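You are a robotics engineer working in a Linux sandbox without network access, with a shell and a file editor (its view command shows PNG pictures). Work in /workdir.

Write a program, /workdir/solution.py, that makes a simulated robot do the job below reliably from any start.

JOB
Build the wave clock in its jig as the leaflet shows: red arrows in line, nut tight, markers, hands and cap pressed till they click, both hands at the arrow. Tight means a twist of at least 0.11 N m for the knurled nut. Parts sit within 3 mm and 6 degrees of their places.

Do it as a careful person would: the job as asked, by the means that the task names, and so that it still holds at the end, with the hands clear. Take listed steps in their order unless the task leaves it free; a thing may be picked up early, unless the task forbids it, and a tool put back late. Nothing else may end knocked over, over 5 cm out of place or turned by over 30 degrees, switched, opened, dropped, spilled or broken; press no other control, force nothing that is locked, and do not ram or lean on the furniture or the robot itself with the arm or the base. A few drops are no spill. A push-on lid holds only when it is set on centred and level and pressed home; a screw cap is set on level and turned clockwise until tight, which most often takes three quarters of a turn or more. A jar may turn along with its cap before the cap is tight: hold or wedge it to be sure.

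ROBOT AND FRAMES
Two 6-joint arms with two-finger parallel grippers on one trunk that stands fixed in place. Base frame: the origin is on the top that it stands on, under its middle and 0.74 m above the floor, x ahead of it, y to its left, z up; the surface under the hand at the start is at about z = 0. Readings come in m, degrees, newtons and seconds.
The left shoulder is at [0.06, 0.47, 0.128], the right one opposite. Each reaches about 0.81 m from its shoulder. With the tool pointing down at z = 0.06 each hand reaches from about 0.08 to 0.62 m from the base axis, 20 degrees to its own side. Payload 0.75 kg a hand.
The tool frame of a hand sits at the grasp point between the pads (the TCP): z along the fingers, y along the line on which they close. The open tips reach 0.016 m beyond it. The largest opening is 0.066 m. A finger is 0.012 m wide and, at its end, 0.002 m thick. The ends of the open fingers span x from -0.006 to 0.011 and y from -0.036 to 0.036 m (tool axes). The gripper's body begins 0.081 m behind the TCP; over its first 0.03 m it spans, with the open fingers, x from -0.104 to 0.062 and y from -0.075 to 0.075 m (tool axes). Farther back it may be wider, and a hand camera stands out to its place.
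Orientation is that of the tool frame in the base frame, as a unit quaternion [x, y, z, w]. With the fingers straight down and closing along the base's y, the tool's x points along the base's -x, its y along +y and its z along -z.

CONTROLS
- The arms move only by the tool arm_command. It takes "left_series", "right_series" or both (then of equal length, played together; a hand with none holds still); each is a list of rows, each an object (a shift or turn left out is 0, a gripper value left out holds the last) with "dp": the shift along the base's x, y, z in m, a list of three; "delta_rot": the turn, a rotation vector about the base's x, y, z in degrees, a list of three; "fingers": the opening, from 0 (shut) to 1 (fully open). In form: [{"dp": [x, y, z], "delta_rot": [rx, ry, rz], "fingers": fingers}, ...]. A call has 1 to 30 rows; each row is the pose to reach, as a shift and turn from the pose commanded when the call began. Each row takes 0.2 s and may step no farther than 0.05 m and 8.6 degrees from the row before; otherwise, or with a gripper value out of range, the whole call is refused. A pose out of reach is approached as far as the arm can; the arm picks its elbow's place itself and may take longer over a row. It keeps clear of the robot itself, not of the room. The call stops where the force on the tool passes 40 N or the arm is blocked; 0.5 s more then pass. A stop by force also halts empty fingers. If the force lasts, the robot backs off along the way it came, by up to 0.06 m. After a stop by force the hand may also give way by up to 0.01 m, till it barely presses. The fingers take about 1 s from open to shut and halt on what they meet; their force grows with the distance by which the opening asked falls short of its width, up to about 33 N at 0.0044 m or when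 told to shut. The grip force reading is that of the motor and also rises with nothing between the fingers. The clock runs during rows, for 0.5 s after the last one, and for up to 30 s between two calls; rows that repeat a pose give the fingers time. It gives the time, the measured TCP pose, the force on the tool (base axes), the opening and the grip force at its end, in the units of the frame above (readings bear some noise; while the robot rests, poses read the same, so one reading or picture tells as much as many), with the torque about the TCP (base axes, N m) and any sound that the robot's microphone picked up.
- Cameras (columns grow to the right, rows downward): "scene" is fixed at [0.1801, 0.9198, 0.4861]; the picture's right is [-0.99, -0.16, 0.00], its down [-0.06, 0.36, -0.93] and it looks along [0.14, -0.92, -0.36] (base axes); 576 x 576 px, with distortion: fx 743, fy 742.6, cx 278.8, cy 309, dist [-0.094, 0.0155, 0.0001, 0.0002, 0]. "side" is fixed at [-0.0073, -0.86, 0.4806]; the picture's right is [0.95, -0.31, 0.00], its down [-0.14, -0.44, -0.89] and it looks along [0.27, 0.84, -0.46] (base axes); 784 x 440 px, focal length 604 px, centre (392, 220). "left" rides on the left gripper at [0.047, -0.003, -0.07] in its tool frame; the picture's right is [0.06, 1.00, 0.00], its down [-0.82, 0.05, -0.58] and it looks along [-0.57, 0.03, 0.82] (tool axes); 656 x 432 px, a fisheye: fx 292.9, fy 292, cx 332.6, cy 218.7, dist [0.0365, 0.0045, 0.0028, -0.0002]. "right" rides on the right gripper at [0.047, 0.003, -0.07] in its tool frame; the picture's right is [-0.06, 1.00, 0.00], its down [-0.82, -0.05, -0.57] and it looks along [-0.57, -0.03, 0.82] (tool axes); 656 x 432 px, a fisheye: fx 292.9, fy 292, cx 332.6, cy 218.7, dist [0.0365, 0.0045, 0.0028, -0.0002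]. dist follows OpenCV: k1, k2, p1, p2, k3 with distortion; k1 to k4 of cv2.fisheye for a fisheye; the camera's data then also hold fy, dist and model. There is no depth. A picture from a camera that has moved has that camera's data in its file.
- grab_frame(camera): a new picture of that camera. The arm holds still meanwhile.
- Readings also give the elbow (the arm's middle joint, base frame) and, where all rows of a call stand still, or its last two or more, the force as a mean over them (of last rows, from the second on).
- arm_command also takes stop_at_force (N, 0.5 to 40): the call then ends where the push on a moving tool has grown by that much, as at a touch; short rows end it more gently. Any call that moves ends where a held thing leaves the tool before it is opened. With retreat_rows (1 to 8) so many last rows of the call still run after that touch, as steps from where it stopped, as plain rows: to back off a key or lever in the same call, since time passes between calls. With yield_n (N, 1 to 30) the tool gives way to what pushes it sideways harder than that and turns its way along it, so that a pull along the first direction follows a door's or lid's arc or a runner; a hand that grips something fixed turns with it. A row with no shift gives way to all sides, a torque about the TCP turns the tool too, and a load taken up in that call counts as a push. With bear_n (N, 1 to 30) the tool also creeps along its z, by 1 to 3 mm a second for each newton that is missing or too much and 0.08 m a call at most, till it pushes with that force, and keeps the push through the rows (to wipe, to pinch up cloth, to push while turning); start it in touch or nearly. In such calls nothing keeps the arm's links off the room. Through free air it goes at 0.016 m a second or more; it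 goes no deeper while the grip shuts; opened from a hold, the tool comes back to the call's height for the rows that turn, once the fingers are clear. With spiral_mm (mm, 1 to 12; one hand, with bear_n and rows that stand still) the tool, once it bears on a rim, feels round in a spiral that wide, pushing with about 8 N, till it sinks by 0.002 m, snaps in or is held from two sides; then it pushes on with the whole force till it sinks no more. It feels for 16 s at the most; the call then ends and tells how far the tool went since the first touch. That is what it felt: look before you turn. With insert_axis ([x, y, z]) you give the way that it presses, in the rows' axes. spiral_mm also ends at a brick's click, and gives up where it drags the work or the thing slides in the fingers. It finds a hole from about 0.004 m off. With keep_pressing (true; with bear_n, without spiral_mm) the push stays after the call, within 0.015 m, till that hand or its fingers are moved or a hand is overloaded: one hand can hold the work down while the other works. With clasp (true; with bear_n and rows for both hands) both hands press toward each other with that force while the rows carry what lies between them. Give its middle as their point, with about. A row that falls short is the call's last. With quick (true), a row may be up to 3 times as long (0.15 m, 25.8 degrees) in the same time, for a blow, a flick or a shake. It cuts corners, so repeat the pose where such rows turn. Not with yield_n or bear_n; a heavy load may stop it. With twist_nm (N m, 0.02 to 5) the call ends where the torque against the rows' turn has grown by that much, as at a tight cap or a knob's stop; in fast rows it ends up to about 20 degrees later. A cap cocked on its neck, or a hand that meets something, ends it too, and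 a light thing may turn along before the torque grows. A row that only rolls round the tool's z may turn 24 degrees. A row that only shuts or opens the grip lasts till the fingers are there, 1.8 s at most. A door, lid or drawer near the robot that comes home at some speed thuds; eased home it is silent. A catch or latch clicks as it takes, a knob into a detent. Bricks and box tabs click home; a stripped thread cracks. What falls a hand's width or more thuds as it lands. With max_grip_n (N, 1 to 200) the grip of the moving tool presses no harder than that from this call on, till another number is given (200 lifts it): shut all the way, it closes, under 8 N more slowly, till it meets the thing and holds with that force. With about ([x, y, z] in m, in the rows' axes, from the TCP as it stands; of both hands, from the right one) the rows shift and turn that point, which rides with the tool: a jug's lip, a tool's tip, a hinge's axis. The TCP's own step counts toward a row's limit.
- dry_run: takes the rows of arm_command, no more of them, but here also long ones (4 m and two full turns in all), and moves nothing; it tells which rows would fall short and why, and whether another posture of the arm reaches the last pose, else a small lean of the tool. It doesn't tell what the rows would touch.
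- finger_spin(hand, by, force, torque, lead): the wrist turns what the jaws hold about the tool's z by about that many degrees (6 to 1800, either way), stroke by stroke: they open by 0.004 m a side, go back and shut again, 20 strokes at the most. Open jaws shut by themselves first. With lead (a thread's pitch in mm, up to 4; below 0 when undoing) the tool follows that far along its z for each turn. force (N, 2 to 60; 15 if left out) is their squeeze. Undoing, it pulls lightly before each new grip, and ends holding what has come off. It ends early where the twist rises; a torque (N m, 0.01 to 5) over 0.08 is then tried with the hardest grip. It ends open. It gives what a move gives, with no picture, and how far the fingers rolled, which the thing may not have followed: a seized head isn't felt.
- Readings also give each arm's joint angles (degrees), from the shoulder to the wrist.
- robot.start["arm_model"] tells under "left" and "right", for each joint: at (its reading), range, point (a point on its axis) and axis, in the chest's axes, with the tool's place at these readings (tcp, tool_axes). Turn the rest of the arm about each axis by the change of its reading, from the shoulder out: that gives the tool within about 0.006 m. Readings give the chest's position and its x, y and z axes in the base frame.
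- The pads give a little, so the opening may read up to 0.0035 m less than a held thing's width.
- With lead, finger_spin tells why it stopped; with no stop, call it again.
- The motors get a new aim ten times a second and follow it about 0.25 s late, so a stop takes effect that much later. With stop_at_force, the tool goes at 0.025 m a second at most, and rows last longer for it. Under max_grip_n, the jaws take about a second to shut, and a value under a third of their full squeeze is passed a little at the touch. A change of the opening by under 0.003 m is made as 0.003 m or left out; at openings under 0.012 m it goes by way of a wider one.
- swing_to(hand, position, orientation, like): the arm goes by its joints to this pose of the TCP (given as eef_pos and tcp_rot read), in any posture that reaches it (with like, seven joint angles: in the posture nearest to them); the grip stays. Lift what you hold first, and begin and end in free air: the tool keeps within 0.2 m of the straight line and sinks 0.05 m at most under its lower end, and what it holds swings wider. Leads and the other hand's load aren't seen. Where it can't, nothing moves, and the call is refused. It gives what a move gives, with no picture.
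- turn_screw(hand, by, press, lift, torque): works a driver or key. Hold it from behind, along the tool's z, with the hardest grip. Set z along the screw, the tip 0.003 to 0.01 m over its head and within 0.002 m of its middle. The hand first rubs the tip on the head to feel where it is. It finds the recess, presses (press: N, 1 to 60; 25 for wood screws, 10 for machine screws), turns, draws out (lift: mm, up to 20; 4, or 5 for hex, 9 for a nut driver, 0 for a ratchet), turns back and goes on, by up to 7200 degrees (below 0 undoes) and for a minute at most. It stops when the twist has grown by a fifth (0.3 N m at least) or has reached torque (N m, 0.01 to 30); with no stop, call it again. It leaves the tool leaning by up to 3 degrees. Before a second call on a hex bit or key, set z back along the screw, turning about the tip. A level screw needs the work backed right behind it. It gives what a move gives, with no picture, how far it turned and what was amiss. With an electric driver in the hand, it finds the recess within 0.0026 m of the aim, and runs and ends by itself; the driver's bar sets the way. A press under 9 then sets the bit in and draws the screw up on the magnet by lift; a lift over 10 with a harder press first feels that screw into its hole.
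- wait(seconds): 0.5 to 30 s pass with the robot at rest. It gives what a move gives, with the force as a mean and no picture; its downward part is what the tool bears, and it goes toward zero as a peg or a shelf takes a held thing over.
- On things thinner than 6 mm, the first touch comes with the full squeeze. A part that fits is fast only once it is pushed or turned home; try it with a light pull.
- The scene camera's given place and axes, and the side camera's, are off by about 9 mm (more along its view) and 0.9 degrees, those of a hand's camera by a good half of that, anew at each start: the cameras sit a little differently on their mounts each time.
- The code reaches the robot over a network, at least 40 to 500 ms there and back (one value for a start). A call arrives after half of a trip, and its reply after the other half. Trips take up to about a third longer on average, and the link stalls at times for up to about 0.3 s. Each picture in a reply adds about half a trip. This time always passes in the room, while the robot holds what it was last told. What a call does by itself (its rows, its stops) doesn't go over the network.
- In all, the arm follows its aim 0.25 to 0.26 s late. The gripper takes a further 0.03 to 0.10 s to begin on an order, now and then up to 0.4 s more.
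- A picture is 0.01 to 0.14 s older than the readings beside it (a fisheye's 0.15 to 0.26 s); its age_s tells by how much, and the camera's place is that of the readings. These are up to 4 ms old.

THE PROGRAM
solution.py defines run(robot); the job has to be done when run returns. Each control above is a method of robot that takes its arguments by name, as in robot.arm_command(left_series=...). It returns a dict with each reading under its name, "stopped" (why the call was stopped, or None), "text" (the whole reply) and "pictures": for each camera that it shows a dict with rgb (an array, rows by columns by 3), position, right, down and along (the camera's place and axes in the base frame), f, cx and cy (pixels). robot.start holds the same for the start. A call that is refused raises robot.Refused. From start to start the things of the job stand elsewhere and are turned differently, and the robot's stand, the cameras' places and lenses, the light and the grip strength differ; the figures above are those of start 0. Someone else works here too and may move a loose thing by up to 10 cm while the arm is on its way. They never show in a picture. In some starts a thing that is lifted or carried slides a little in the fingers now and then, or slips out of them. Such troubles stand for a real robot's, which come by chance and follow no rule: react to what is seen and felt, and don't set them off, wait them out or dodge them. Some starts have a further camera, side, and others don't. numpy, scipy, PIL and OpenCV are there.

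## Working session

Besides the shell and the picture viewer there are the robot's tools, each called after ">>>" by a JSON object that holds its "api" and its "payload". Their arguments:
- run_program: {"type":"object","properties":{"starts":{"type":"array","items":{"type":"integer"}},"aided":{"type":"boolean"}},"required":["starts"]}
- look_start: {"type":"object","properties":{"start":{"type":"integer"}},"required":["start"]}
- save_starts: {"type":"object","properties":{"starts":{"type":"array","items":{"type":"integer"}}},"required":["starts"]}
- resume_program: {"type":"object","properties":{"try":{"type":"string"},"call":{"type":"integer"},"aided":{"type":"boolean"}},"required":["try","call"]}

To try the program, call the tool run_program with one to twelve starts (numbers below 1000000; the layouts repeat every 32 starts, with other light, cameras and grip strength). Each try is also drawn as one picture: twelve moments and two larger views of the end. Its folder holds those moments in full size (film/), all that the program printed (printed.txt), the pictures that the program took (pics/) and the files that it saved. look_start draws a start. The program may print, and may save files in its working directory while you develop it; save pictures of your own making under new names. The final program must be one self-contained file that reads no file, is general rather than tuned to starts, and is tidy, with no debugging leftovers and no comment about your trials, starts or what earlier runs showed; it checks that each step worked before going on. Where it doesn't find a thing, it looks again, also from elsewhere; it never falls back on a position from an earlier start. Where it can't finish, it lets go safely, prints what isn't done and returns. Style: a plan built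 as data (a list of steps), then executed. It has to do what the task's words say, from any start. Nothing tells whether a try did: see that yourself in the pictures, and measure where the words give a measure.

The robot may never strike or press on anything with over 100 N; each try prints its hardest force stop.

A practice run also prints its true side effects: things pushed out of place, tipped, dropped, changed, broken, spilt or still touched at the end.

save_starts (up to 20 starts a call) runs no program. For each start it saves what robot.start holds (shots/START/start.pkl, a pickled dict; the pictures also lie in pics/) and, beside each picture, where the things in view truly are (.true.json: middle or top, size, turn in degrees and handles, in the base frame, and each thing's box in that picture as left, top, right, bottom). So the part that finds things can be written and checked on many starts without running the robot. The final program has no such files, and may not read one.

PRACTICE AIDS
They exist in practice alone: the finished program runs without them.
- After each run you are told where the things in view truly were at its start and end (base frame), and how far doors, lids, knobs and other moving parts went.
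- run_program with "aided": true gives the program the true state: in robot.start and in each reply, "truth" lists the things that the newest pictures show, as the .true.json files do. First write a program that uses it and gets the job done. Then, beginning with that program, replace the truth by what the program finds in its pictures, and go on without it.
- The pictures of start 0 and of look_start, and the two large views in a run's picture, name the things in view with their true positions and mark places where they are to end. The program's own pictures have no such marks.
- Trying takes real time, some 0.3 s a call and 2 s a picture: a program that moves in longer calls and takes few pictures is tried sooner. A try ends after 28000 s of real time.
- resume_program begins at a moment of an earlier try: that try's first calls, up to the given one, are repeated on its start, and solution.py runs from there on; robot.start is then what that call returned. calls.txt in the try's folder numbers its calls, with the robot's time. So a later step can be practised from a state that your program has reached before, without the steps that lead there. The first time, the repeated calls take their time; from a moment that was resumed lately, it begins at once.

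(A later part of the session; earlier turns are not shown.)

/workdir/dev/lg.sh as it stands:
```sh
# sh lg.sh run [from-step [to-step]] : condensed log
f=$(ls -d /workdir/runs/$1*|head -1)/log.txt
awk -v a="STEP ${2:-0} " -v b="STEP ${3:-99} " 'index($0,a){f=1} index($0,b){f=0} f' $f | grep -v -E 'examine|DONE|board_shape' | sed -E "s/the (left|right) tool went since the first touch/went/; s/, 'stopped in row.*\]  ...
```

```bash
cd /workdir; cat src/j_handling.py
```

```text
# ---------------------------------------------------------------- taking and carrying parts

# A landmark counts as seen in its place if this share of its edges is found.
SEEN = 0.4
DEPTHS = (0.006, 0.0045, 0.0035, 0.0025, 0.0015, 0.0005, -0.0005)
# The room that a hand should keep at its sides and below it: what is wished for first, what just suffices last.
MARGINS = ((0.003, 0.0009), (0.0007, 0.0009), (0.0007, -0.0001))
# How far a part may be tipped when it is let go of on the table. From an angle at which it cannot rest, it falls back to the one before.
RELEASE_TILTS = {LARGE: (0, 44, 90, 108), SMALL: (0, 90, 108), CAP: (0, 20, 90, 108)}
SPINS = [level([0, 0, 0], yaw) for yaw in range(0, 360, 15)]


def hold(kind, pitch, depth, yaw=0.0):
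    """A part's pose in the tool's frame when the fingertips reach depth beyond its middle."""
    R = attitude(yaw, pitch)
    return Pose(Z * kind.height / 2 - R @ [PAD_MIDDLE, 0, TIP - depth], R).inverse()


def grip_yaws(kind):
    """From which sides a part may be gripped. A clock hand's hub has eight flats and turns in the fingers unless it is held by them."""
    return (22.5, -22.5, 157.5, -157.5) if kind in HANDS else (0, 90, 180, 270) if kind is MOVEMENT else (0,)


def spun(kind, pose):
    """The poses that are all the same to a part."""
    return [pose] if kind in POINTED else [pose @ spin for spin in SPINS]


def opening_for(kind):
    return min(FULL_OPENING, kind.width + 0.013)


def strain(arm, tool, most_lean=46.0):
    """How awkward a pose near a surface is for an arm; infinite if it will not do."""
    lean = np.degrees(np.arccos(np.clip(-tool.R[2, 2], -1, 1)))
    q = arm.joints(tool) if lean < most_lean and abs(tool.R[2, 1]) < 0.12 else None
    if not in_range(q) or q[2] < 42 or max(abs(q[3]), abs(q[5])) > 150:
        return np.inf
    return (lean / 20) ** 2 + (max(0, 68 - q[2]) / 14) ** 2 + (q[3] / 60) ** 2 + (max(0, 40 - abs(q[4])) / 12) ** 2 + (q[5] / 100) ** 2


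@dataclass
class Load:
    """What a hand holds: the part, its pose in the tool's frame, its goal in the frame of the place named base, and the tool's pose when it took it."""
    part: Part
    held: Pose
    base: str
    goal: Pose
    final: bool = True
    origin: Pose = None
    setbacks: int = 0

    def points(self):
        return self.held(np.vstack([solid[::len(solid) // 16 + 1] for solid in self.part.kind.solids]))


class Handler(Stock):
    """Takes parts from wherever they lie and brings them to where they are wanted."""

    def fits_in(self, tool, opening, solids, aside, below):
        """Whether the hand keeps these margins from the solids."""
        points = hand_points(opening)
        return gap(solids, tool.shifted(Z * aside)(points), 0.04 * (TIP - points[:, 2])) > aside + below

    def deepest_grips(self, arm, ranked, grip, solids, aside, below):
        """For each depth of grip, the least awkward of the ranked poses of a part at which the hand fits in, open and shut."""
        kind, best = grip.args[0], {}
        depths = [depth for depth in DEPTHS[::-1] if depth + kind.height / 2 > 0.0009]
        for cost, pose in ranked:
            if self.headroom(arm, pose @ grip(0.003).inverse()) < 0.012:
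                continue
            for depth in (depth for depth in depths if depth not in best):
                tool = pose @ grip(depth).inverse()
                if not self.fits_in(tool, opening_for(kind), solids, aside, below) or not self.fits_in(tool, kind.width - 0.002, solids, 0.0007, below):
                    break
                best[depth] = cost, pose
            if len(best) == len(depths) or (best and cost > min(best.values(), key=lambda pair: pair[0])[0] + 1.5):
                break
        return best

    def passable(self, arm, *tools):
        """Whether an arm has routes to just above one tool pose after the other."""
        stops = [arm.pose] + [tool.shifted(Z * 0.02) for tool in tools]
        return all(self.route(arm, a, b) for a, b in zip(stops, stops[1:]))

    def plan_move(self, part, base, goals, final=True, taken_as=None):
        """The arm, its pose at the part and the load with which a loose part is best taken to one of the goals; None if there is no way."""
        kind, place = part.kind, self.places[base]
        solids, options = self.solids([part]) + part.solids()[1:], []
        fitting_lean = 11 if kind in HANDS else 31
        for arm, pitch, yaw in itertools.product(self.arms.values(), range(-180, 180, 5), grip_yaws(kind)):
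            tool, ends = hold(kind, pitch, 0.003, yaw).inverse(), []
            for poses, most_lean in ((spun(kind, taken_as or part.pose), 57), ((place @ goal for goal in goals), fitting_lean if final else 57)):
                costs = ((strain(arm, pose @ tool, most_lean), pose) for pose in poses)
                ends.append(sorted((pair for pair in costs if pair[0] < np.inf), key=lambda pair: pair[0]))
                if not ends[-1]:
                    break
            else:
                options.append((ends[0][0][0] + ends[1][0][0], arm, partial(hold, kind, pitch, yaw=yaw), ends))
        options.sort(key=lambda option: option[0])
        for margins in MARGINS:
            best = (np.inf, None)
            for bound, arm, grip, (sources, targets) in options:
                if bound >= best[0] or (best[1] and bound > options[0][0] + 4):
                    break
                takes = self.deepest_grips(arm, sources, grip, solids, *margins)
                for depth, (cost, goal) in (self.deepest_grips(arm, targets, grip, solids, *margins) if takes else {}).items():
                    cost += takes[depth][0] + (DEPTHS[0] - depth) / 0.0012 if depth in takes else np.inf
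                    if cost < best[0] and self.passable(arm, takes[depth][1] @ grip(depth).inverse(), goal @ grip(depth).inverse()):
                        best = cost, (arm, takes[depth][1] @ grip(depth).inverse(), Load(part, grip(depth), base, place.inverse() @ goal, final))
            if best[1]:
                return best[1]
        return None

    def nearest_arm(self, point):
        return min(self.arms.values(), key=lambda arm: norm(point - SHOULDER[arm.side]) - 0.1 * (arm is self.right))

    def close_views(self, point, distance=0.15, arm=None):
        return list(self.looks(arm or self.nearest_arm(point), point, distance, 2, CLOSE_VIEWS, 20))

    def inspect(self, part):
        """Looks closely at a loose part and at what lies round it; tells whether it is still there, and searches nearby if not."""
        middle = part.middle
        pictures = self.close_views(middle, 0.19 if part.kind in POINTED else 0.15)
        for name in BOARDS:
            if self.on_board(name, middle) and self.refit(name, pictures) < SEEN:
                self.find_again(name)
        self.take_stock(pictures, middle, 0.055)
        if self.missing(part.kind):
            self.take_stock(list(self.looks(self.nearest_arm(middle), middle, 0.27, 4, WIDE_VIEWS, 8)), middle, 0.14)
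        return part in self.parts

    def locate(self, kind, near):
        """A loose part of this kind, freshly inspected; the bench is searched if none is known."""
        for _ in range(KIT[kind] + 2):
            if not self.loose(kind):
                self.survey([kind])
            if not self.loose(kind):
                break
            part = min(self.loose(kind), key=lambda part: norm(part.middle - near))
            if self.inspect(part):
                return part
        raise Setback(f'no {kind.name} was found')

    def refit(self, name, pictures):
        """Brings a landmark's place up to date with pictures; gives the share of its edges that they show."""
        old, shape = self.places[name], SHAPES[name]
        if name == 'dial':
            taken = {hour: part for hour in HOURS for part in self.parts if norm(old(dial_hole(hour)) - part.pose.p) < 0.012}
            marked = [hour for hour, part in taken.items() if part.fitted and part.kind is SMALL]
            shape = partial(shape, hours=[hour for hour in HOURS if hour not in taken], centre=False, marked=marked)
        best = None
        for yaw in (0, 3, -3, 6, -6, 9, -9):
            fit = fit_shape(shape, old.turned(Z * yaw), (2, 2, 0.3, 0.1, 0.1, 1.5), list(map(self.view, pictures)))
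            if best is None or fit.support > best.support + 0.15:
                best = fit
            if best.support > 0.6:
                break
        if best.support > SEEN and best.count >= 25:
            self.shift(name, level([*best.pose.p[:2], old.p[2]], best.pose.yaw))
        return best.support

    def find_again(self, name):
        """Searches for a landmark that has been moved."""
        if name == self.clock_base and any(part.fitted for part in self.parts):
            raise Setback('the clock is not seen in its place')
        self.shift(name, self.find_landmark(name)[0])
        self.refit(name, self.close_views(self.places[name].p, 0.2))

    def shift(self, name, pose):
        """Puts a landmark, and what it carries, at a new pose."""
        change, self.places[name] = pose @ self.places[name].inverse(), pose
        if name == self.clock_base:
            for part in self.parts:
                part.pose = change @ part.pose if part.fitted else part.pose

    def take(self, arm, tool, load):
        """Picks up a part with the tool at the given pose, as corrected by a last look."""
        part, kind = load.part, load.part.kind
        self.travel(arm, tool.shifted(Z * 0.02), opening=opening_for(kind), rest=STILL)
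        swivel = 2 if kind in POINTED or 10 < part.pose.tilt < 170 else 0.01
        starts = [part.pose.shifted(by) for by in (0 * X, *0.003 * heading(np.arange(0, 360, 90.0)))]
        views = [self.view(arm.look())]
        fit = best_fit(kind, starts, (2, 2, 0.01, 0.01, 0.01, swivel), views, 0.003)
        if fit.support > 0.45:
            tool, part.pose = fit.pose @ part.pose.inverse() @ tool, fit.pose
        elif likeness(kind, part.pose, views) < 0.25:
            raise Setback(f'the {kind.name} is no longer where it was seen')
        arm.settle(tool.shifted(Z * 0.02), 0.001, 0.002)
        arm.go(tool, step=0.007)
        arm.settle(tool, 0.001, 0.0008, 3)
        if (tool(PINCH) - part.pose.p)[2] > max(0, kind.height - 0.0025):
            arm.go(tool.shifted(-Z * 0.001), free=False)
        self.parts.remove(part)
        askew = self.grip(arm, kind)
        if not -0.005 < askew < 0.006 * (kind in RELEASE_TILTS):
            self.let_go(arm)
            raise Setback(f'the {kind.name} was not gripped')
        load.held.p += (arm.pose.inverse() @ tool @ load.held).p * [1, 0, 1] - load.held.p * [1, 0, 1]
        arm.load, load.origin = load, tool
        arm.go(tool.shifted(Z * 0.02), step=0.008)
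        if askew > 0 and load.base != 'table':
            self.lay_aside(arm)
            raise Setback(f'the {kind.name} did not lie as it seemed to')

    def grip(self, arm, kind):
        """Shuts the fingers, anew if they stay wider than the part; gives by how much they are wider in the end."""
        for number in range(3):
            if number:
                arm.fingers(min(FULL_OPENING, arm.width + 0.005), 4)
            arm.fingers(0, 6, max_grip_n=6 if kind is RUBBER else 200)
            if arm.width < kind.width:
                break
        return arm.width - kind.width

    def let_go(self, arm, rise=0.025):
        """Opens the fingers, a little at first, and lifts them clear."""
        width = arm.load.part.kind.width if arm.load else arm.width
        arm.fingers(min(FULL_OPENING, width + 0.003), 2)
        arm.fingers(min(FULL_OPENING, width + 0.011), 2)
        arm.load = None
        arm.go(arm.pose.shifted(Z * rise), step=0.009, free=False)

    def check_grip(self, arm):
        kind = arm.load.part.kind
        if arm.width < kind.width - 0.005:
            arm.load = None
            raise Setback(f'the {kind.name} has slipped out of the fingers')

    def measure_load(self, arm, picture):
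        """Finds how the part sits between the fingers; it may have slid or turned. Tells whether the picture shows it."""
        load, kind = arm.load, arm.load.part.kind
        self.check_grip(arm)
        up = unit(load.held.R[:, 2] * [1, 0, 1])
        frame = Pose(load.held.p, np.column_stack([np.cross(Y, up), Y, up]))
        views = [(picture, self.cal.camera(picture).at(frame.inverse() @ self.cal.mount(arm.side)))]
        start, down = frame.inverse() @ load.held, -(arm.pose.R @ frame.R)[2]
        sigma = (0.4, 0.3, 4, 0.3, 0.4 if kind is MOVEMENT else 1.5, 0.6 if kind in HANDS else 0.3)
        fit = best_fit(kind, [start.shifted(down * slide) for slide in (0, 0.0035, 0.007, -0.0035, -0.007)], sigma, views, 0.003)
        if fit.support > 0.4:
            load.held = frame @ fit.pose
        return fit.support > 0.4

    def aim(self, arm):
        """The tool pose that puts the load at its goal."""
        return self.places[arm.load.base] @ arm.load.goal @ arm.load.held.inverse()

    def deliver(self, arm, above):
        """Brings the load over its goal, where both are measured once more; gives the tool pose that puts it there."""
        self.travel(arm, self.aim(arm).shifted(Z * above), rest=STILL)
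        base, picture = arm.load.base, arm.look()
        self.measure_load(arm, picture)
        if base in SHAPES and self.refit(base, [picture]) < SEEN / 2:
            if self.refit(base, self.close_views(self.places[base].p, 0.2, arm)) < SEEN:
                self.find_again(base)
            self.travel(arm, self.aim(arm).shifted(Z * above))
        return self.aim(arm)

    def set_down(self, arm):
        """Leaves the load at its goal as a loose part."""
        part, tool = arm.load.part, self.deliver(arm, 0.02)
        arm.settle(tool.shifted(Z * 0.007), 0.0007 if arm.load.base == 'rack' else 0.003, 0.0015)
        arm.lower(tool, 0.002)
        part.pose = self.places[arm.load.base] @ arm.load.goal
        self.let_go(arm)
        self.parts.append(part)

    def occupied(self, without):
        """What a part that is laid on the table has to keep clear of."""
        return self.solids([without])[1:] + self.tall_solids() + [pillar(self.places['jig'].p, 2 * DIAL_RADIUS + 0.02, 0.06), pillar([0, 0, 0], 0.17, 1)]

    def free_spots(self, without):
        """Bare places on the table that both arms reach."""
        spots = np.array([[x, y, 0] for x in np.arange(0.04, 0.46, 0.015) for y in np.arange(-0.24, 0.25, 0.015)])
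        room = np.min([solid.distance(spots + Z * 0.004) for solid in self.occupied(without)], axis=0)
        merit = 4 * np.minimum(room, 0.045) - np.maximum(0.55, np.max([norm((spots - SHOULDER[side])[:, :2]) for side in SIDES], axis=0))
        for _ in range(3):
            spot = spots[merit.argmax()]
            merit[norm(spots - spot) < 0.04] = -9
            yield spot

    def staging_goals(self, part):
        """Where a part can be put so that it is easier to fit, best first: upright in the rack or on the table, else less tipped, else better turned."""
        kind, rack, tilt = part.kind, self.places['rack'], part.pose.tilt
        if kind is SMALL and (tilt > 10 or norm((part.middle - self.places['jig'].p)[:2]) < JIG_RADIUS + 0.04):
            room = {tuple(hole): min(0.06, *(norm(other.middle - rack(hole)) for other in self.parts)) for hole in RACK_HOLES}
            yield 'rack', [Pose(hole + Z * 0.0015) @ spin for hole in sorted(room, key=room.get)[-4:] if room[hole] > 0.02 for spin in SPINS]
        occupied, corners, better = self.occupied(part), np.vstack(kind.solids), []
        for wanted, spot in itertools.product((wanted for wanted in RELEASE_TILTS.get(kind, (0,)) if wanted < tilt + 10), self.free_spots(part)):
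            goals = [kind.resting(spot + Z * 0.0003, spin.R @ turn(Y * wanted * sign)) for spin in SPINS for sign in {1, -1 if wanted else 1}]
            goals = [goal for goal in goals if gap(occupied, goal(corners)) > 0.008]
            if wanted <= max(0, tilt - 10):
                better += goals
            elif self.plan_move(part, 'table', goals, False):
                goals = [goal for goal in goals if self.plan_move(part, 'table', [pose for pose in better if norm(pose.p - spot) < 0.02], False, goal)]
            yield 'table', goals

    def restage(self, part):
        """Puts a part where it is easier to fit. One that cannot be taken across its axis is at least moved, taken like a ball."""
        ways = ((base, goals, None) for base, goals in self.staging_goals(part))
        if part.pose.tilt > 10 and part.kind not in POINTED:
            ball = level(part.middle - Z * part.kind.height / 2)
            lift = ball.p[2] - self.floor(ball.p) + 0.001
            ways = itertools.chain(ways, (('table', spun(part.kind, level(spot + Z * lift)), ball) for spot in self.free_spots(part)))
        for base, goals, taken_as in ways:
            move = self.plan_move(part, base, goals, False, taken_as)
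            if move:
                self.take(*move)
                return self.set_down(move[0])
        raise Setback(f'the {part.kind.name} lies where no hand can take it')

    def lay_aside(self, arm):
        """Stands the load on a free place on the table, however it sits in the fingers."""
        load, solids = arm.load, self.solids()
        load.part.pose = arm.pose @ load.held
        for base, goals in self.staging_goals(load.part):
            tools = [goal @ load.held.inverse() for goal in goals if base == 'table']
            for tool in sorted((tool for tool in tools if strain(arm, tool, 57) < np.inf), key=partial(strain, arm, most_lean=57)):
                tool = tool.shifted(Z * max(0, 0.0015 - tool(hand_points(arm.width))[:, 2].min()))
                if self.fits_in(tool, opening_for(load.part.kind), solids, 0.003, 0) and self.headroom(arm, tool) > 0.012:
                    load.base, load.goal, load.final = base, tool @ load.held, False
                    return self.set_down(arm)
        raise Setback(f'there is no room to lay the {load.part.kind.name} aside')

    def fetch(self, kind, base, goal):
        """The arm that holds a part of this kind such that it can be brought to the goal."""
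        for arm in self.arms.values():
            if arm.load and arm.load.final:
                return arm
            if arm.load:
                self.set_down(arm)
        part = self.locate(kind, self.places[base](goal.p))
        for _ in range(7):
            move = self.plan_move(part, base, spun(kind, goal))
            if move:
                self.take(*move)
                return move[0]
            self.restage(part)
            part = self.locate(kind, part.middle)
        raise Setback(f'no hand can bring the {kind.name} to its place')

    def tips_on(self, point, opening, without=()):
        """The arm and the tool pose with which the fingertips best rest on a point from above."""
        solids, options = self.solids(without), []
        for arm, pitch, yaw in itertools.product((arm for arm in self.arms.values() if not arm.load), range(0, 31, 6), range(0, 360, 15)):
            R = attitude(yaw, pitch)
            tool = Pose(point - R @ [0.0086 if pitch else 0.0036, 0, TIP], R)
            options.append((strain(arm, tool) + norm(arm.pose.p - tool.p) * 10 + norm(turn_of(arm.pose.R @ R.T)) / 40, arm, tool))
        for cost, arm, tool in sorted(options, key=lambda option: option[0]):
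            if cost < np.inf and self.fits_in(tool.shifted(Z * 0.002), opening, solids, 0, 0.0009) and self.headroom(arm, tool) > 0.012:
                return arm, tool
        raise Setback(f'no hand can press on {point.round(3)}')

    def bear(self, arm, tool, at, forces, lowest):
        """Pushes down with one force after the other, until something snaps home or the tool has sunk to the lowest height."""
        clicks = sum(self.clicks)
        for force in forces:
            arm.push(tool, force * np.array([0.5, 0.7, 0.85, 1, 1, 1]), at)
            if sum(self.clicks) > clicks or arm.cut_short or arm.pose.p[2] < lowest:
                return

    def press(self, point, opening, forces, above=0.012, without=()):
        """Presses down on a point with the fingertips and lifts them off again; gives how much higher they came to rest."""
        arm, tool = self.tips_on(point, opening, without)
        over, at = tool.shifted(Z * above), tool.inverse()(point)
        if norm(arm.pose.p - over.p) < 0.03 and norm(turn_of(arm.pose.R @ over.R.T)) < 10:
            arm.go(over, step=0.015)
        else:
            self.travel(arm, over)
        arm.fingers(opening, 4, max_grip_n=200)
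        arm.settle(over, 0.001, 0.003)
        arm.go(tool.shifted(Z * 0.001), step=0.006, free=False)
        self.bear(arm, tool, at, forces, tool.p[2] - 0.004)
        height, here = arm.pose.p[2] - tool.p[2], Pose([*arm.pose.p[:2], tool.p[2]], tool.R)
        arm.push(here, (4, 0), at)
        if arm.width > opening + 0.003:
            arm.fingers(arm.width + 0.008)
        arm.go(here.shifted(Z * above), step=0.01, free=False)
        return height
```

```bash
cd /workdir; cat src/f_parts.py; cat dev/sf.py
```

```text
# ---------------------------------------------------------------- the parts' shapes

def prism(corners, low, high):
    return np.array([[x, y, z] for z in (low, high) for x, y in corners], float) * MM


def drum(diameter, low, high):
    return prism(heading(np.arange(0, 360, 12.0))[:, :2] * diameter / 2, low, high)


@dataclass(eq=False)
class Kind:
    """A sort of part. Its frame has the origin in the middle of the face it rests on when fitted, and z up its axis.

    Its shape is a list of convex solids, of which those from the number in_front on show against the earlier ones.
    """
    name: str
    tone: str
    width: float
    height: float
    solids: list
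    peg: float = 0.0
    in_front: int = 0

    def middle(self, pose):
        return pose([0, 0, self.height / 2])

    def resting(self, place, R):
        """The pose, with these axes, in which it rests on a surface with its middle over the place."""
        offset = R @ [0, 0, self.height / 2]
        return Pose([*(place - offset)[:2], place[2] - (np.vstack(self.solids) @ R[2]).min()], R)


def round_part(name, tone, width, height, *more, peg=0.0, bevel=0.0):
    body = np.vstack([drum(width, bevel, height - bevel), drum(width - 2 * bevel, 0, height)]) if bevel else drum(width, 0, height)
    return Kind(name, tone, width * MM, height * MM, [body, *more], peg * MM)


def blade(length, widest, half_width):
    return prism([(0, -2.8), (widest, -half_width), (length, 0), (widest, half_width), (0, 2.8)], 0.5, 1.5)


BODY = np.vstack([corner + 2.5 * heading(90 * k - np.arange(0, 91, 30.0))[:, :2] for k, corner in enumerate(rectangle(51, 51))])
SHAFT = Kind('shaft', 'gold', 0.008, 0.0545, [drum(8, 16, 32), drum(5, 32, 41.5), drum(3, 41.5, 49.5), drum(1.6, 49.5, 54.5)])
MOVEMENT = Kind('clock movement', 'black', 0.056, 0.016, [np.vstack([prism(BODY, 2, 14), prism(0.96 * BODY, 0.3, 15.7)]), prism([(28, -10), (50, -10), (50, 10), (28, 10)], 1, 2), *SHAFT.solids], in_front=2)
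RUBBER = round_part('rubber washer', 'black', 24, 3)
BRASS = round_part('brass washer', 'gold', 20, 2)
NUT = round_part('knurled nut', 'steel', 19.5, 6)
LARGE = round_part('large marker', 'gold', 17.5, 10, np.vstack([drum(7.4, -5, 0), drum(5.4, -6, 0)]), peg=6, bevel=0.5)
SMALL = round_part('small marker', 'black', 13.2, 10, np.vstack([drum(5.8, -5, 0), drum(4, -6, 0)]), peg=6, bevel=0.6)
HOUR = round_part('hour hand', 'black', 13.9, 8, blade(56.5, 36.5, 6.7))
MINUTE = round_part('minute hand', 'black', 13.9, 8, blade(85, 55, 4.6))
CAP = Kind('red cap', 'red', 0.012, 0.008, [np.vstack([drum(12, 0, 8), drum(9, 0, 9.5), drum(3, 0, 11)])])
KIT = {MOVEMENT: 1, MINUTE: 1, HOUR: 1, RUBBER: 1, BRASS: 1, NUT: 1, CAP: 1, LARGE: 4, SMALL: 8}
HANDS = (HOUR, MINUTE)
POINTED = (MOVEMENT, *HANDS)
PUSH_FITS = (LARGE, SMALL, HOUR, MINUTE, CAP)


def silhouette(kind, pose, camera, spacing=2.0):
    """Points (in the part's frame) along the outline of its convex solids, their pixels, outward normals and solids."""
    hulls, found = [], []
    for number, solid in enumerate(kind.solids):
        pixels = camera.project(pose(solid))
        order = cv2.convexHull(pixels.astype(np.float32), returnPoints=False)[:, 0]
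        ring = np.r_[order, order[0]]
        sides = np.diff(pixels[ring], axis=0)
        normals = unit(sides[:, ::-1] * [1, -1])
        normals *= np.sign((normals * (pixels[order] - pixels.mean(0))).sum())
        hulls.append((normals, (normals * pixels[order]).sum(1)))
        way = np.r_[0, np.cumsum(norm(sides))]
        at = (np.arange(int(np.clip(way[-1] / spacing, 8, 160))) + 0.5)
        at *= way[-1] / len(at)
        points = np.column_stack([np.interp(at, way, solid[ring, k]) for k in range(3)])
        found.append((points, normals[np.searchsorted(way, at) - 1], np.full(len(at), number)))
    points, normals, owner = map(np.concatenate, zip(*found))
    pixels, keep = camera.project(pose(points)), np.ones(len(points), bool)
    for number, (outward, limit) in enumerate(hulls):
        keep &= (owner == number) | ((owner >= kind.in_front) & (number < kind.in_front)) | (((pixels + 1.5 * normals) @ outward.T - limit).max(1) > 0.5)
    return points[keep], pixels[keep], normals[keep], owner[keep]


@dataclass
class Fit:
    """A part's pose as pictures show it, with the share and the number of its visible outline's points that agree."""
    pose: Pose
    support: float
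    count: int


def part_edges(kind, pose, picture, camera, reach):
    points, pixels, normals, owner = silhouette(kind, pose, camera)
    shown = sample(picture.layer('clear'), pixels + 2 * normals) > 0.99
    points, pixels, normals, owner = points[shown], pixels[shown], normals[shown], owner[shown]
    dark = (kind.tone == 'black') & ((kind is not MOVEMENT) | (owner == 0))
    offset, good = np.zeros(len(points)), np.zeros(len(points), bool)
    if dark.any():
        offset[dark], rise = strongest_rise(picture.layer('shade' if reach > 2.5 else 'light'), pixels[dark], normals[dark], reach)
        good[dark] = rise > (0.012 if reach > 2.5 else 0.003)
    if not dark.all():
        offset[~dark], rise = strongest_rise(picture.layer('tint'), pixels[~dark], normals[~dark], reach)
        good[~dark] = rise > 0.008
    return Edges(points[good], (pixels + normals * offset[:, None])[good], normals[good], len(points), max(0.5, reach / 3))


def fit_pose(edges_of, start, sigma, views, reach):
    """Fits a thing's edges to (picture, camera) views. sigma: how far (mm, degrees) it may be from the start pose."""
    x, sigma = np.zeros(6), np.asarray(sigma, float)
    for narrowing in (1, 0.7, 0.45, 0.25, 0, 0):
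        pose = start.turned(x[3:]).shifted(x[:3] * MM)
        found = [(camera, edges_of(pose, picture, camera, np.clip(narrowing * reach * camera.focal[0] / norm(camera.p - pose.p), 1.8, 25))) for picture, camera in views]
        for _ in range(3):
            pose, A, b, agree = start.turned(x[3:]).shifted(x[:3] * MM), np.diag(sigma ** -2.0), -x / sigma ** 2, 0
            for camera, edges in found:
                world = pose(edges.points)
                slope = camera.slope(world, edges.normals)
                J = np.c_[slope * MM, np.radians(np.cross(world - pose.p, slope))]
                miss = ((camera.project(world) - edges.pixels) * edges.normals).sum(1)
                weight = 0.3 / (edges.scatter ** 2 + miss ** 2)
                A, b, agree = A + J.T @ (J * weight[:, None]), b - J.T @ (weight * miss), agree + (np.abs(miss) < 0.9).sum()
            x = x + np.linalg.solve(A, b)
    sought = sum(edges.sought for _, edges in found)
    return Fit(start.turned(x[3:]).shifted(x[:3] * MM), agree / max(sought, 1), int(agree))


def fit_part(kind, start, sigma, views, reach=0.004):
    return fit_pose(partial(part_edges, kind), start, sigma, views, reach)


def best_fit(kind, starts, sigma, views, reach=0.004):
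    return max((fit_part(kind, start, sigma, views, reach) for start in starts), key=lambda fit: fit.count * fit.support)


def fit_shape(shape, start, sigma, views, reach=0.004):
    return fit_pose(partial(shape_edges, shape), start, sigma, views, reach)
# show fits: python sf.py run call[:who] ...
from dv import *
import sys,glob,os
def load(run):
    d=sorted(glob.glob(f'/workdir/runs/{run}*'))[0]; return d,pickle.load(open(d+'/fits.pkl','rb'))[0]
class P: pass
def pic(d,call,side):
    calls=[int(l.split()[0]) for l in open(d+'/calls.txt') if 'grab_frame' in l]; files=sorted((f for f in glob.glob(d+'/pics/*.png') if '/000_' not in f),key=lambda f:int(f.split('/')[-1].split('_')[0]))
    p=P(); p.rgb=cv2.imread(files[calls.index(call)-len(calls)])[:,:,::-1].copy(); return p
def views(d,V,cal):
    out=[]
    for c,side,cam,width in V:
        p=Picture.__new__(Picture); p.rgb=pic(d,c,side).rgb; p.side,p.width,p.cal,p.layers,p.lens,p.call=side,width,cal,{},cam,c; out.append((p,cam))
    return out
if __name__=='__main__':
  ims=[];lab=[]
  for spec in sys.argv[1:]:
    run,call,*who=spec.split(':'); d,F=load(run)
    S=[f for f in F if f[0]==int(call) and (not who or who[0] in f[1] or who[0] in getattr(f[2],'name',''))]
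    n,w,what,f,V=max(S,key=lambda f:f[3].count or f[3].support) if len(who)<2 else S[int(who[1])]
    for c,side,cam,width in V:
        p=pic(d,c,side)
        if isinstance(what,Kind): im=crop(p,cam,what,f.pose,*((149,1) if what in POINTED else (49,3)))
        else:
            im=p.rgb
            for o,_ in what(f.pose.inverse()(cam.p)):
                for u in cam.project(f.pose(o.points)): cv2.circle(im,tuple(u.round().astype(int).tolist()),1,(255,0,255),-1)
            im=cv2.resize(im,(455,299),interpolation=cv2.INTER_AREA)
        ims.append(im); lab.append(f'{run} #{c} {w[:8]} {f.support:.2f}')
  sheet(ims,cols=4 if max(i.shape[1] for i in ims)<310 else 3,labels=lab)
```

```bash
cd /workdir/dev; W=170 sh lg.sh 053_start274 13 15 | grep -v "^#[0-9]* push" | head -60; rm -f ../tmp/m.png; python3 sf.py 053_start274:534:measure 053_start274:547:measure 053_start274:577:measure 053_start274:622:measure 053_start274:570:take 053_start274:611:take 053_start274:528:take && echo ok
```

```text
#378 STEP 13 clicked in at 12
#383 plan_move large [101.2 -17.7 6.2] yaw94.4 tilt43.9 dial NONE
#383 plan_move large [101.2 -17.7 6.2] yaw94.4 tilt43.9 table NONE
#383 plan_move large [101.2 -17.7 6.2] yaw94.4 tilt43.9 table NONE
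#383 plan_move large [101.2 -17.7 6.2] yaw94.4 tilt43.9 table NONE
#383 plan_move large [101.2 -17.7 6.2] yaw94.4 tilt43.9 right lean 16/16 depth -0.5 to table [115.0 71.5 6.5] yaw90.0 tilt44.0 q [ 85. 19. 106. 1. 38. -11.] [85. 34. 80. 
#383 plan_move large [101.2 -17.7 6.2] yaw94.4 tilt43.9 left BALL lean 19/25 depth 6.0 to table [115.0 75.0 6.3] yaw-30.0 tilt0.0 q [ 71. 23. 103. 23. 63. 60.] [ 92. 14. 
#383 plan_move large [101.2 -17.7 6.2] yaw94.4 tilt43.9 left BALL lean 24/20 depth 6.0 to table [115.0 75.0 6.3] yaw-45.0 tilt0.0 q [ 93. 20. 108. -26. 57. -69.] [ 87. 12
#383 plan_move large [101.2 -17.7 6.2] yaw94.4 tilt43.9 left BALL lean 19/25 depth 6.0 to table [115.0 75.0 6.3] yaw-90.0 tilt0.0 q [ 71. 20. 107. 26. 57. -107.] [82. 35.
#383 plan_move large [101.2 -17.7 6.2] yaw94.4 tilt43.9 left BALL lean 19/25 depth 6.0 to table [115.0 75.0 6.3] yaw-90.0 tilt0.0 q [ 90. 22. 104. -18. 62. 116.] [82. 35.
#383 plan_move large [101.2 -17.7 6.2] yaw94.4 tilt43.9 left BALL lean 19/25 depth 6.0 to table [115.0 75.0 6.3] yaw-90.0 tilt0.0 q [ 71. 17. 112. 27. 51. -94.] [82. 35. 
#383 plan_move large [101.2 -17.7 6.2] yaw94.4 tilt43.9 left BALL lean 14/30 depth 6.0 to table [115.0 75.0 6.3] yaw-90.0 tilt0.0 q [ 87. 22. 102. -11. 64. 124.] [83. 39.
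#383 plan_move large [101.2 -17.7 6.2] yaw94.4 tilt43.9 left BALL lean 19/25 depth 6.0 to table [115.0 75.0 6.3] yaw-90.0 tilt0.0 q [ 72. 15. 115. 27. 44. -80.] [82. 35. 
#383 plan_move large [101.2 -17.7 6.2] yaw94.4 tilt43.9 right BALL lean 14/30 depth 6.0 to table [115.0 75.0 6.3] yaw-45.0 tilt0.0 q [ 89. 38. 73. -15. 57. 50.] [ 76. 36.
#383 plan_move large [101.2 -17.7 6.2] yaw94.4 tilt43.9 left BALL lean 19/25 depth 6.0 to table [115.0 75.0 6.3] yaw-90.0 tilt0.0 q [ 74. 13. 119. 25. 38. -63.] [82. 35. 
#383 plan_move large [101.2 -17.7 6.2] yaw94.4 tilt43.9 right BALL lean 19/25 depth 6.0 to table [115.0 75.0 6.3] yaw-45.0 tilt0.0 q [ 89. 34. 81. -15. 47. 37.] [ 78. 36.
#383 plan_move large [101.2 -17.7 6.2] yaw94.4 tilt43.9 left BALL lean 14/30 depth 6.0 to table [115.0 75.0 6.3] yaw-90.0 tilt0.0 q [ 78. 13. 117. 13. 39. -35.] [83. 39. 
#383 plan_move large [101.2 -17.7 6.2] yaw94.4 tilt43.9 left BALL lean 19/25 depth 6.0 to table [115.0 75.0 6.3] yaw-30.0 tilt0.0 q [ 84. 31. 89. -4. 79. -19.] [ 92. 14. 
#383 plan_move large [101.2 -17.7 6.2] yaw94.4 tilt43.9 left BALL lean 14/30 depth 6.0 to table [115.0 75.0 6.3] yaw-90.0 tilt0.0 q [ 79. 12. 118. 7. 37. -14.] [83. 39. 7
#383 plan_move large [101.2 -17.7 6.2] yaw94.4 tilt43.9 left BALL lean 29/15 depth 6.0 to table [115.0 75.0 6.3] yaw-75.0 tilt0.0 q [82. 38. 78. -1. 93. -7.] [ 82. 12. 11
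#383 plan_move large [101.2 -17.7 6.2] yaw94.4 tilt43.9 left BALL lean 14/30 depth 6.0 to table [115.0 75.0 6.3] yaw-90.0 tilt0.0 q [ 82. 12. 118. -0. 37. 9.] [83. 39. 77
#383 plan_move large [101.2 -17.7 6.2] yaw94.4 tilt43.9 left BALL lean 29/15 depth 6.0 to table [115.0 75.0 6.3] yaw-75.0 tilt0.0 q [79. 39. 78. 5. 93. 4.] [ 82. 12. 119.
#383 plan_move large [101.2 -17.7 6.2] yaw94.4 tilt43.9 left BALL lean 14/30 depth 6.0 to table [115.0 75.0 6.3] yaw-90.0 tilt0.0 q [ 83. 13. 117. -6. 38. 30.] [83. 39. 7
#383 plan_move large [101.2 -17.7 6.2] yaw94.4 tilt43.9 left BALL lean 29/15 depth 6.0 to table [115.0 75.0 6.3] yaw-75.0 tilt0.0 q [76. 38. 80. 11. 91. 14.] [ 82. 12. 11
#383 plan_move large [101.2 -17.7 6.2] yaw94.4 tilt43.9 left BALL lean 19/25 depth 6.0 to table [115.0 75.0 6.3] yaw-90.0 tilt0.0 q [ 87. 12. 119. -19. 37. 58.] [82. 35. 
#383 plan_move large [101.2 -17.7 6.2] yaw94.4 tilt43.9 left BALL lean 29/15 depth 6.0 to table [115.0 75.0 6.3] yaw-75.0 tilt0.0 q [73. 36. 83. 16. 88. 25.] [ 82. 12. 11
#383 plan_move large [101.2 -17.7 6.2] yaw94.4 tilt43.9 left BALL lean 19/25 depth 6.0 to table [115.0 75.0 6.3] yaw-90.0 tilt0.0 q [ 89. 14. 116. -22. 43. 76.] [82. 35. 
#383 plan_move large [101.2 -17.7 6.2] yaw94.4 tilt43.9 left BALL lean 19/25 depth 6.0 to table [115.0 75.0 6.3] yaw-30.0 tilt0.0 q [74. 28. 94. 17. 73. 38.] [ 92. 14. 11
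#383 plan_move large [101.2 -17.7 6.2] yaw94.4 tilt43.9 left BALL lean 19/25 depth 6.0 to table [115.0 75.0 6.3] yaw-90.0 tilt0.0 q [ 90. 17. 112. -22. 49. 91.] [82. 35. 
#383 plan_move large [101.2 -17.7 6.2] yaw94.4 tilt43.9 right BALL lean 19/25 depth 6.0 to table [115.0 75.0 6.3] yaw105.0 tilt0.0 q [79. 45. 63. 16. 71. 88.] [ 82. 31. 8
#383 plan_move large [101.2 -17.7 6.2] yaw94.4 tilt43.9 left BALL lean 24/20 depth 6.0 to table [115.0 75.0 6.3] yaw-45.0 tilt0.0 q [ 93. 20. 108. -26. 57. -69.] [ 87. 12
#383 plan_move large [101.2 -17.7 6.2] yaw94.4 tilt43.9 left BALL lean 19/25 depth 6.0 to table [115.0 75.0 6.3] yaw-30.0 tilt0.0 q [ 71. 23. 103. 23. 63. 60.] [ 92. 14. 
#383 plan_move large [101.2 -17.7 6.2] yaw94.4 tilt43.9 left BALL lean 19/25 depth 6.0 to table [115.0 75.0 6.3] yaw-90.0 tilt0.0 q [ 90. 22. 104. -18. 62. 116.] [82. 35.
#383 plan_move large [101.2 -17.7 6.2] yaw94.4 tilt43.9 left BALL lean 19/25 depth 6.0 to table [115.0 75.0 6.3] yaw-90.0 tilt0.0 q [ 71. 20. 107. 26. 57. -107.] [82. 35.
#383 plan_move large [101.2 -17.7 6.2] yaw94.4 tilt43.9 left BALL lean 14/30 depth 6.0 to table [115.0 75.0 6.3] yaw-90.0 tilt0.0 q [ 87. 22. 102. -11. 64. 124.] [83. 39.
#383 plan_move large [101.2 -17.7 6.2] yaw94.4 tilt43.9 left BALL lean 19/25 depth 6.0 to table [115.0 75.0 6.3] yaw-90.0 tilt0.0 q [ 71. 17. 112. 27. 51. -94.] [82. 35. 
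#383 plan_move large [101.2 -17.7 6.2] yaw94.4 tilt43.9 right BALL lean 14/30 depth 6.0 to table [115.0 75.0 6.3] yaw-45.0 tilt0.0 q [ 89. 38. 73. -15. 57. 50.] [ 76. 36.
#383 plan_move large [101.2 -17.7 6.2] yaw94.4 tilt43.9 left BALL lean 19/25 depth 6.0 to table [115.0 75.0 6.3] yaw-90.0 tilt0.0 q [ 72. 15. 115. 27. 44. -80.] [82. 35. 
#383 plan_move large [101.2 -17.7 6.2] yaw94.4 tilt43.9 right BALL lean 19/25 depth 6.0 to table [115.0 75.0 6.3] yaw-45.0 tilt0.0 q [ 89. 34. 81. -15. 47. 37.] [ 78. 36.
#383 plan_move large [101.2 -17.7 6.2] yaw94.4 tilt43.9 left BALL lean 19/25 depth 6.0 to table [115.0 75.0 6.3] yaw-90.0 tilt0.0 q [ 74. 13. 119. 25. 38. -63.] [82. 35. 
#383 plan_move large [101.2 -17.7 6.2] yaw94.4 tilt43.9 left BALL lean 19/25 depth 6.0 to table [115.0 75.0 6.3] yaw-30.0 tilt0.0 q [ 84. 31. 89. -4. 79. -19.] [ 92. 14. 
#383 plan_move large [101.2 -17.7 6.2] yaw94.4 tilt43.9 left BALL lean 14/30 depth 6.0 to table [115.0 75.0 6.3] yaw-90.0 tilt0.0 q [ 78. 13. 117. 13. 39. -35.] [83. 39. 
#383 plan_move large [101.2 -17.7 6.2] yaw94.4 tilt43.9 left BALL lean 29/15 depth 6.0 to table [115.0 75.0 6.3] yaw-75.0 tilt0.0 q [82. 38. 78. -1. 93. -7.] [ 82. 12. 11
#383 plan_move large [101.2 -17.7 6.2] yaw94.4 tilt43.9 left BALL lean 14/30 depth 6.0 to table [115.0 75.0 6.3] yaw-90.0 tilt0.0 q [ 79. 12. 118. 7. 37. -14.] [83. 39. 7
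#383 plan_move large [101.2 -17.7 6.2] yaw94.4 tilt43.9 left BALL lean 29/15 depth 6.0 to table [115.0 75.0 6.3] yaw-75.0 tilt0.0 q [79. 39. 78. 5. 93. 4.] [ 82. 12. 119.
#383 plan_move large [101.2 -17.7 6.2] yaw94.4 tilt43.9 left BALL lean 14/30 depth 6.0 to table [115.0 75.0 6.3] yaw-90.0 tilt0.0 q [ 82. 12. 118. -0. 37. 9.] [83. 39. 77
#383 plan_move large [101.2 -17.7 6.2] yaw94.4 tilt43.9 left BALL lean 29/15 depth 6.0 to table [115.0 75.0 6.3] yaw-75.0 tilt0.0 q [76. 38. 80. 11. 91. 14.] [ 82. 12. 11
#383 plan_move large [101.2 -17.7 6.2] yaw94.4 tilt43.9 left BALL lean 14/30 depth 6.0 to table [115.0 75.0 6.3] yaw-90.0 tilt0.0 q [ 83. 13. 117. -6. 38. 30.] [83. 39. 7
#383 plan_move large [101.2 -17.7 6.2] yaw94.4 tilt43.9 left BALL lean 29/15 depth 6.0 to table [115.0 75.0 6.3] yaw-75.0 tilt0.0 q [73. 36. 83. 16. 88. 25.] [ 82. 12. 11
#383 plan_move large [101.2 -17.7 6.2] yaw94.4 tilt43.9 left BALL lean 19/25 depth 6.0 to table [115.0 75.0 6.3] yaw-90.0 tilt0.0 q [ 87. 12. 119. -19. 37. 58.] [82. 35. 
#383 plan_move large [101.2 -17.7 6.2] yaw94.4 tilt43.9 left BALL lean 19/25 depth 6.0 to table [115.0 75.0 6.3] yaw-30.0 tilt0.0 q [74. 28. 94. 17. 73. 38.] [ 92. 14. 11
#383 plan_move large [101.2 -17.7 6.2] yaw94.4 tilt43.9 left BALL lean 19/25 depth 6.0 to table [115.0 75.0 6.3] yaw-90.0 tilt0.0 q [ 89. 14. 116. -22. 43. 76.] [82. 35. 
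#383 plan_move large [101.2 -17.7 6.2] yaw94.4 tilt43.9 right BALL lean 19/25 depth 6.0 to table [115.0 75.0 6.3] yaw105.0 tilt0.0 q [79. 45. 63. 16. 71. 88.] [ 82. 31. 8
#383 plan_move large [101.2 -17.7 6.2] yaw94.4 tilt43.9 left BALL lean 19/25 depth 6.0 to table [115.0 75.0 6.3] yaw-90.0 tilt0.0 q [ 90. 17. 112. -22. 49. 91.] [82. 35. 
#383 plan_move large [101.2 -17.7 6.2] yaw94.4 tilt43.9 right lean 16/16 depth -0.5 to table [115.0 71.5 6.5] yaw90.0 tilt44.0 q [ 85. 19. 106. 1. 38. -11.] [85. 34. 80. 
#385 fit take large d [-0.3 0.1 0.0] [0. 0. 0.2] sup 0.69/60 -> [101.0 -17.6 6.2] yaw94.7 tilt43.9
#392 take w 0.0163
#394 fit measure_load large d [2.5 0.2 -0.1] [ 0. 0.1 -0. ] sup 0.65/39 -> [2.5 0.2 -0.1]
#397 let_go [114.1 72.0 4.9] yaw90.0 tilt43.8 miss [-0.9 0.4 -1.6]
#405 plan_move large [114.7 70.7 6.5] yaw92.7 tilt44.0 left lean 14/30 depth 1.5 to dial [395.0 101.9 55.0] yaw-136.4 tilt0.0 q [ 80. 12. 118. 6. 37. -9.] [ 59. 37. 70. -
ok
```

View /workdir/tmp/m.png

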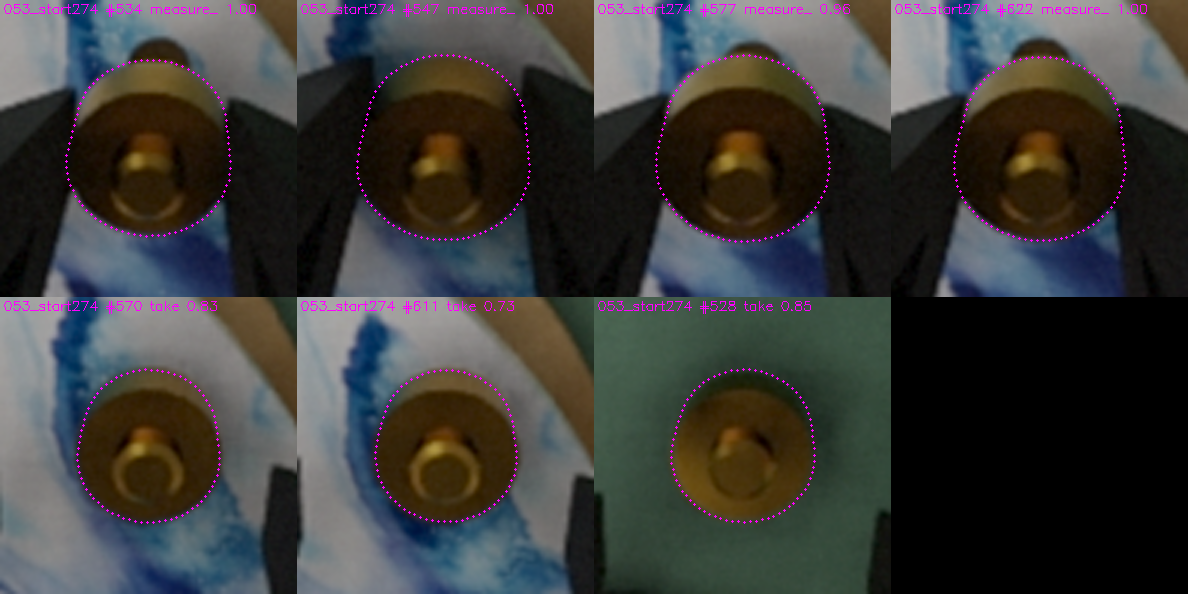

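```bash
cd /workdir/dev; W=170 sh lg.sh 053_start274 13 15 | grep -v "plan_move.*\(BALL\|NONE\)" | cut -c1-150 | tail -52
```

```text
#378 STEP 13 clicked in at 12
#383 plan_move large [101.2 -17.7 6.2] yaw94.4 tilt43.9 right lean 16/16 depth -0.5 to table [115.0 71.5 6.5] yaw90.0 tilt44.0 q [ 85. 19. 106. 1. 38.
#383 plan_move large [101.2 -17.7 6.2] yaw94.4 tilt43.9 right lean 16/16 depth -0.5 to table [115.0 71.5 6.5] yaw90.0 tilt44.0 q [ 85. 19. 106. 1. 38.
#385 fit take large d [-0.3 0.1 0.0] [0. 0. 0.2] sup 0.69/60 -> [101.0 -17.6 6.2] yaw94.7 tilt43.9
#392 take w 0.0163
#394 fit measure_load large d [2.5 0.2 -0.1] [ 0. 0.1 -0. ] sup 0.65/39 -> [2.5 0.2 -0.1]
#397 let_go [114.1 72.0 4.9] yaw90.0 tilt43.8 miss [-0.9 0.4 -1.6]
#405 plan_move large [114.7 70.7 6.5] yaw92.7 tilt44.0 left lean 14/30 depth 1.5 to dial [395.0 101.9 55.0] yaw-136.4 tilt0.0 q [ 80. 12. 118. 6. 37. 
#407 fit take large d [0.3 0.0 -0.0] [ 0. 0. -0.] sup 0.73/54 -> [115.0 70.7 6.5] yaw92.7 tilt44.0
#412 take w 0.0163
#414 fit measure_load large d [-0.1 0.1 1.9] [-0. -0.1 -0. ] sup 1.00/48 -> [-0.1 0.1 1.9]
#414 fit refit dial_shape d [-0.2 -0.2 0.5] [ 0.1 -0. 0.1] sup 0.75/65 -> [298.6 104.1 55.5] yaw-1.3 tilt0.1
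#421 peck [-0.6 0.4 3.6] [-0.1 -0.1 -0.1] F [ 1.6 -4.2 3.6] w 0.0163
#422 NOTE left None ['heard: snap'] at [387.0 95.5 71.3] w 0.0163
#422 push12 [-0.6 0.4 2.3] [-0.2 -0.1 0.1] F [-3.1 6.9 10.9] w 0.0163
#423 push3 [-0.6 0.5 2.4] [-0.2 0.1 0.1] F [-2.4 4.4 -0.4] w 0.0163
#423 let_go [394.2 102.2 57.4] yaw-136.2 tilt0.2 miss [-0.6 0.5 2.4]
#426 STEP 14 clicked in at 3
#432 plan_move large [114.4 -84.3 11.9] yaw-0.0 tilt0.1 right lean 5/5 depth 3.5 to dial [296.3 7.8 55.0] yaw73.7 tilt0.0 q [ 84. 14. 112. -2. 48. -6.
#434 fit take large d [-0.1 0.3 -0.0] [-0. 0. 0.] sup 0.81/69 -> [114.2 -84.0 11.9] yaw-0.0 tilt0.1
#439 take w 0.0161
#441 fit measure_load large d [-0.4 -0.0 0.0] [ 0. -0.4 -0. ] sup 1.00/55 -> [-0.4 -0.0 0.0]
#441 fit refit dial_shape d [-0.4 0.0 0.2] [ 0. -0. 0.5] sup 0.63/33 -> [298.2 104.1 55.2] yaw-0.9 tilt0.0
#448 peck [0.4 1.5 7.2] [ 0.5 -0.3 0.1] F [1.2 4.6 7.5] w 0.0163
#456 peck [-0.0 -0.7 3.4] [ 0. -0.1 -0.1] F [-2.4 -4.1 1.2] w 0.0163
#457 NOTE right None ['heard: snap'] at [297.1 9.8 73.7] w 0.0163
#457 push12 [-0.4 -0.8 1.7] [ 0. 0. -0.1] F [ 1.8 4.6 13.9] w 0.0163
#458 push3 [-0.3 -0.8 1.8] [ 0. -0. -0.1] F [1.2 2.5 2. ] w 0.0163
#458 let_go [296.5 7.0 56.8] yaw74.0 tilt0.0 miss [-0.3 -0.8 1.8]
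```

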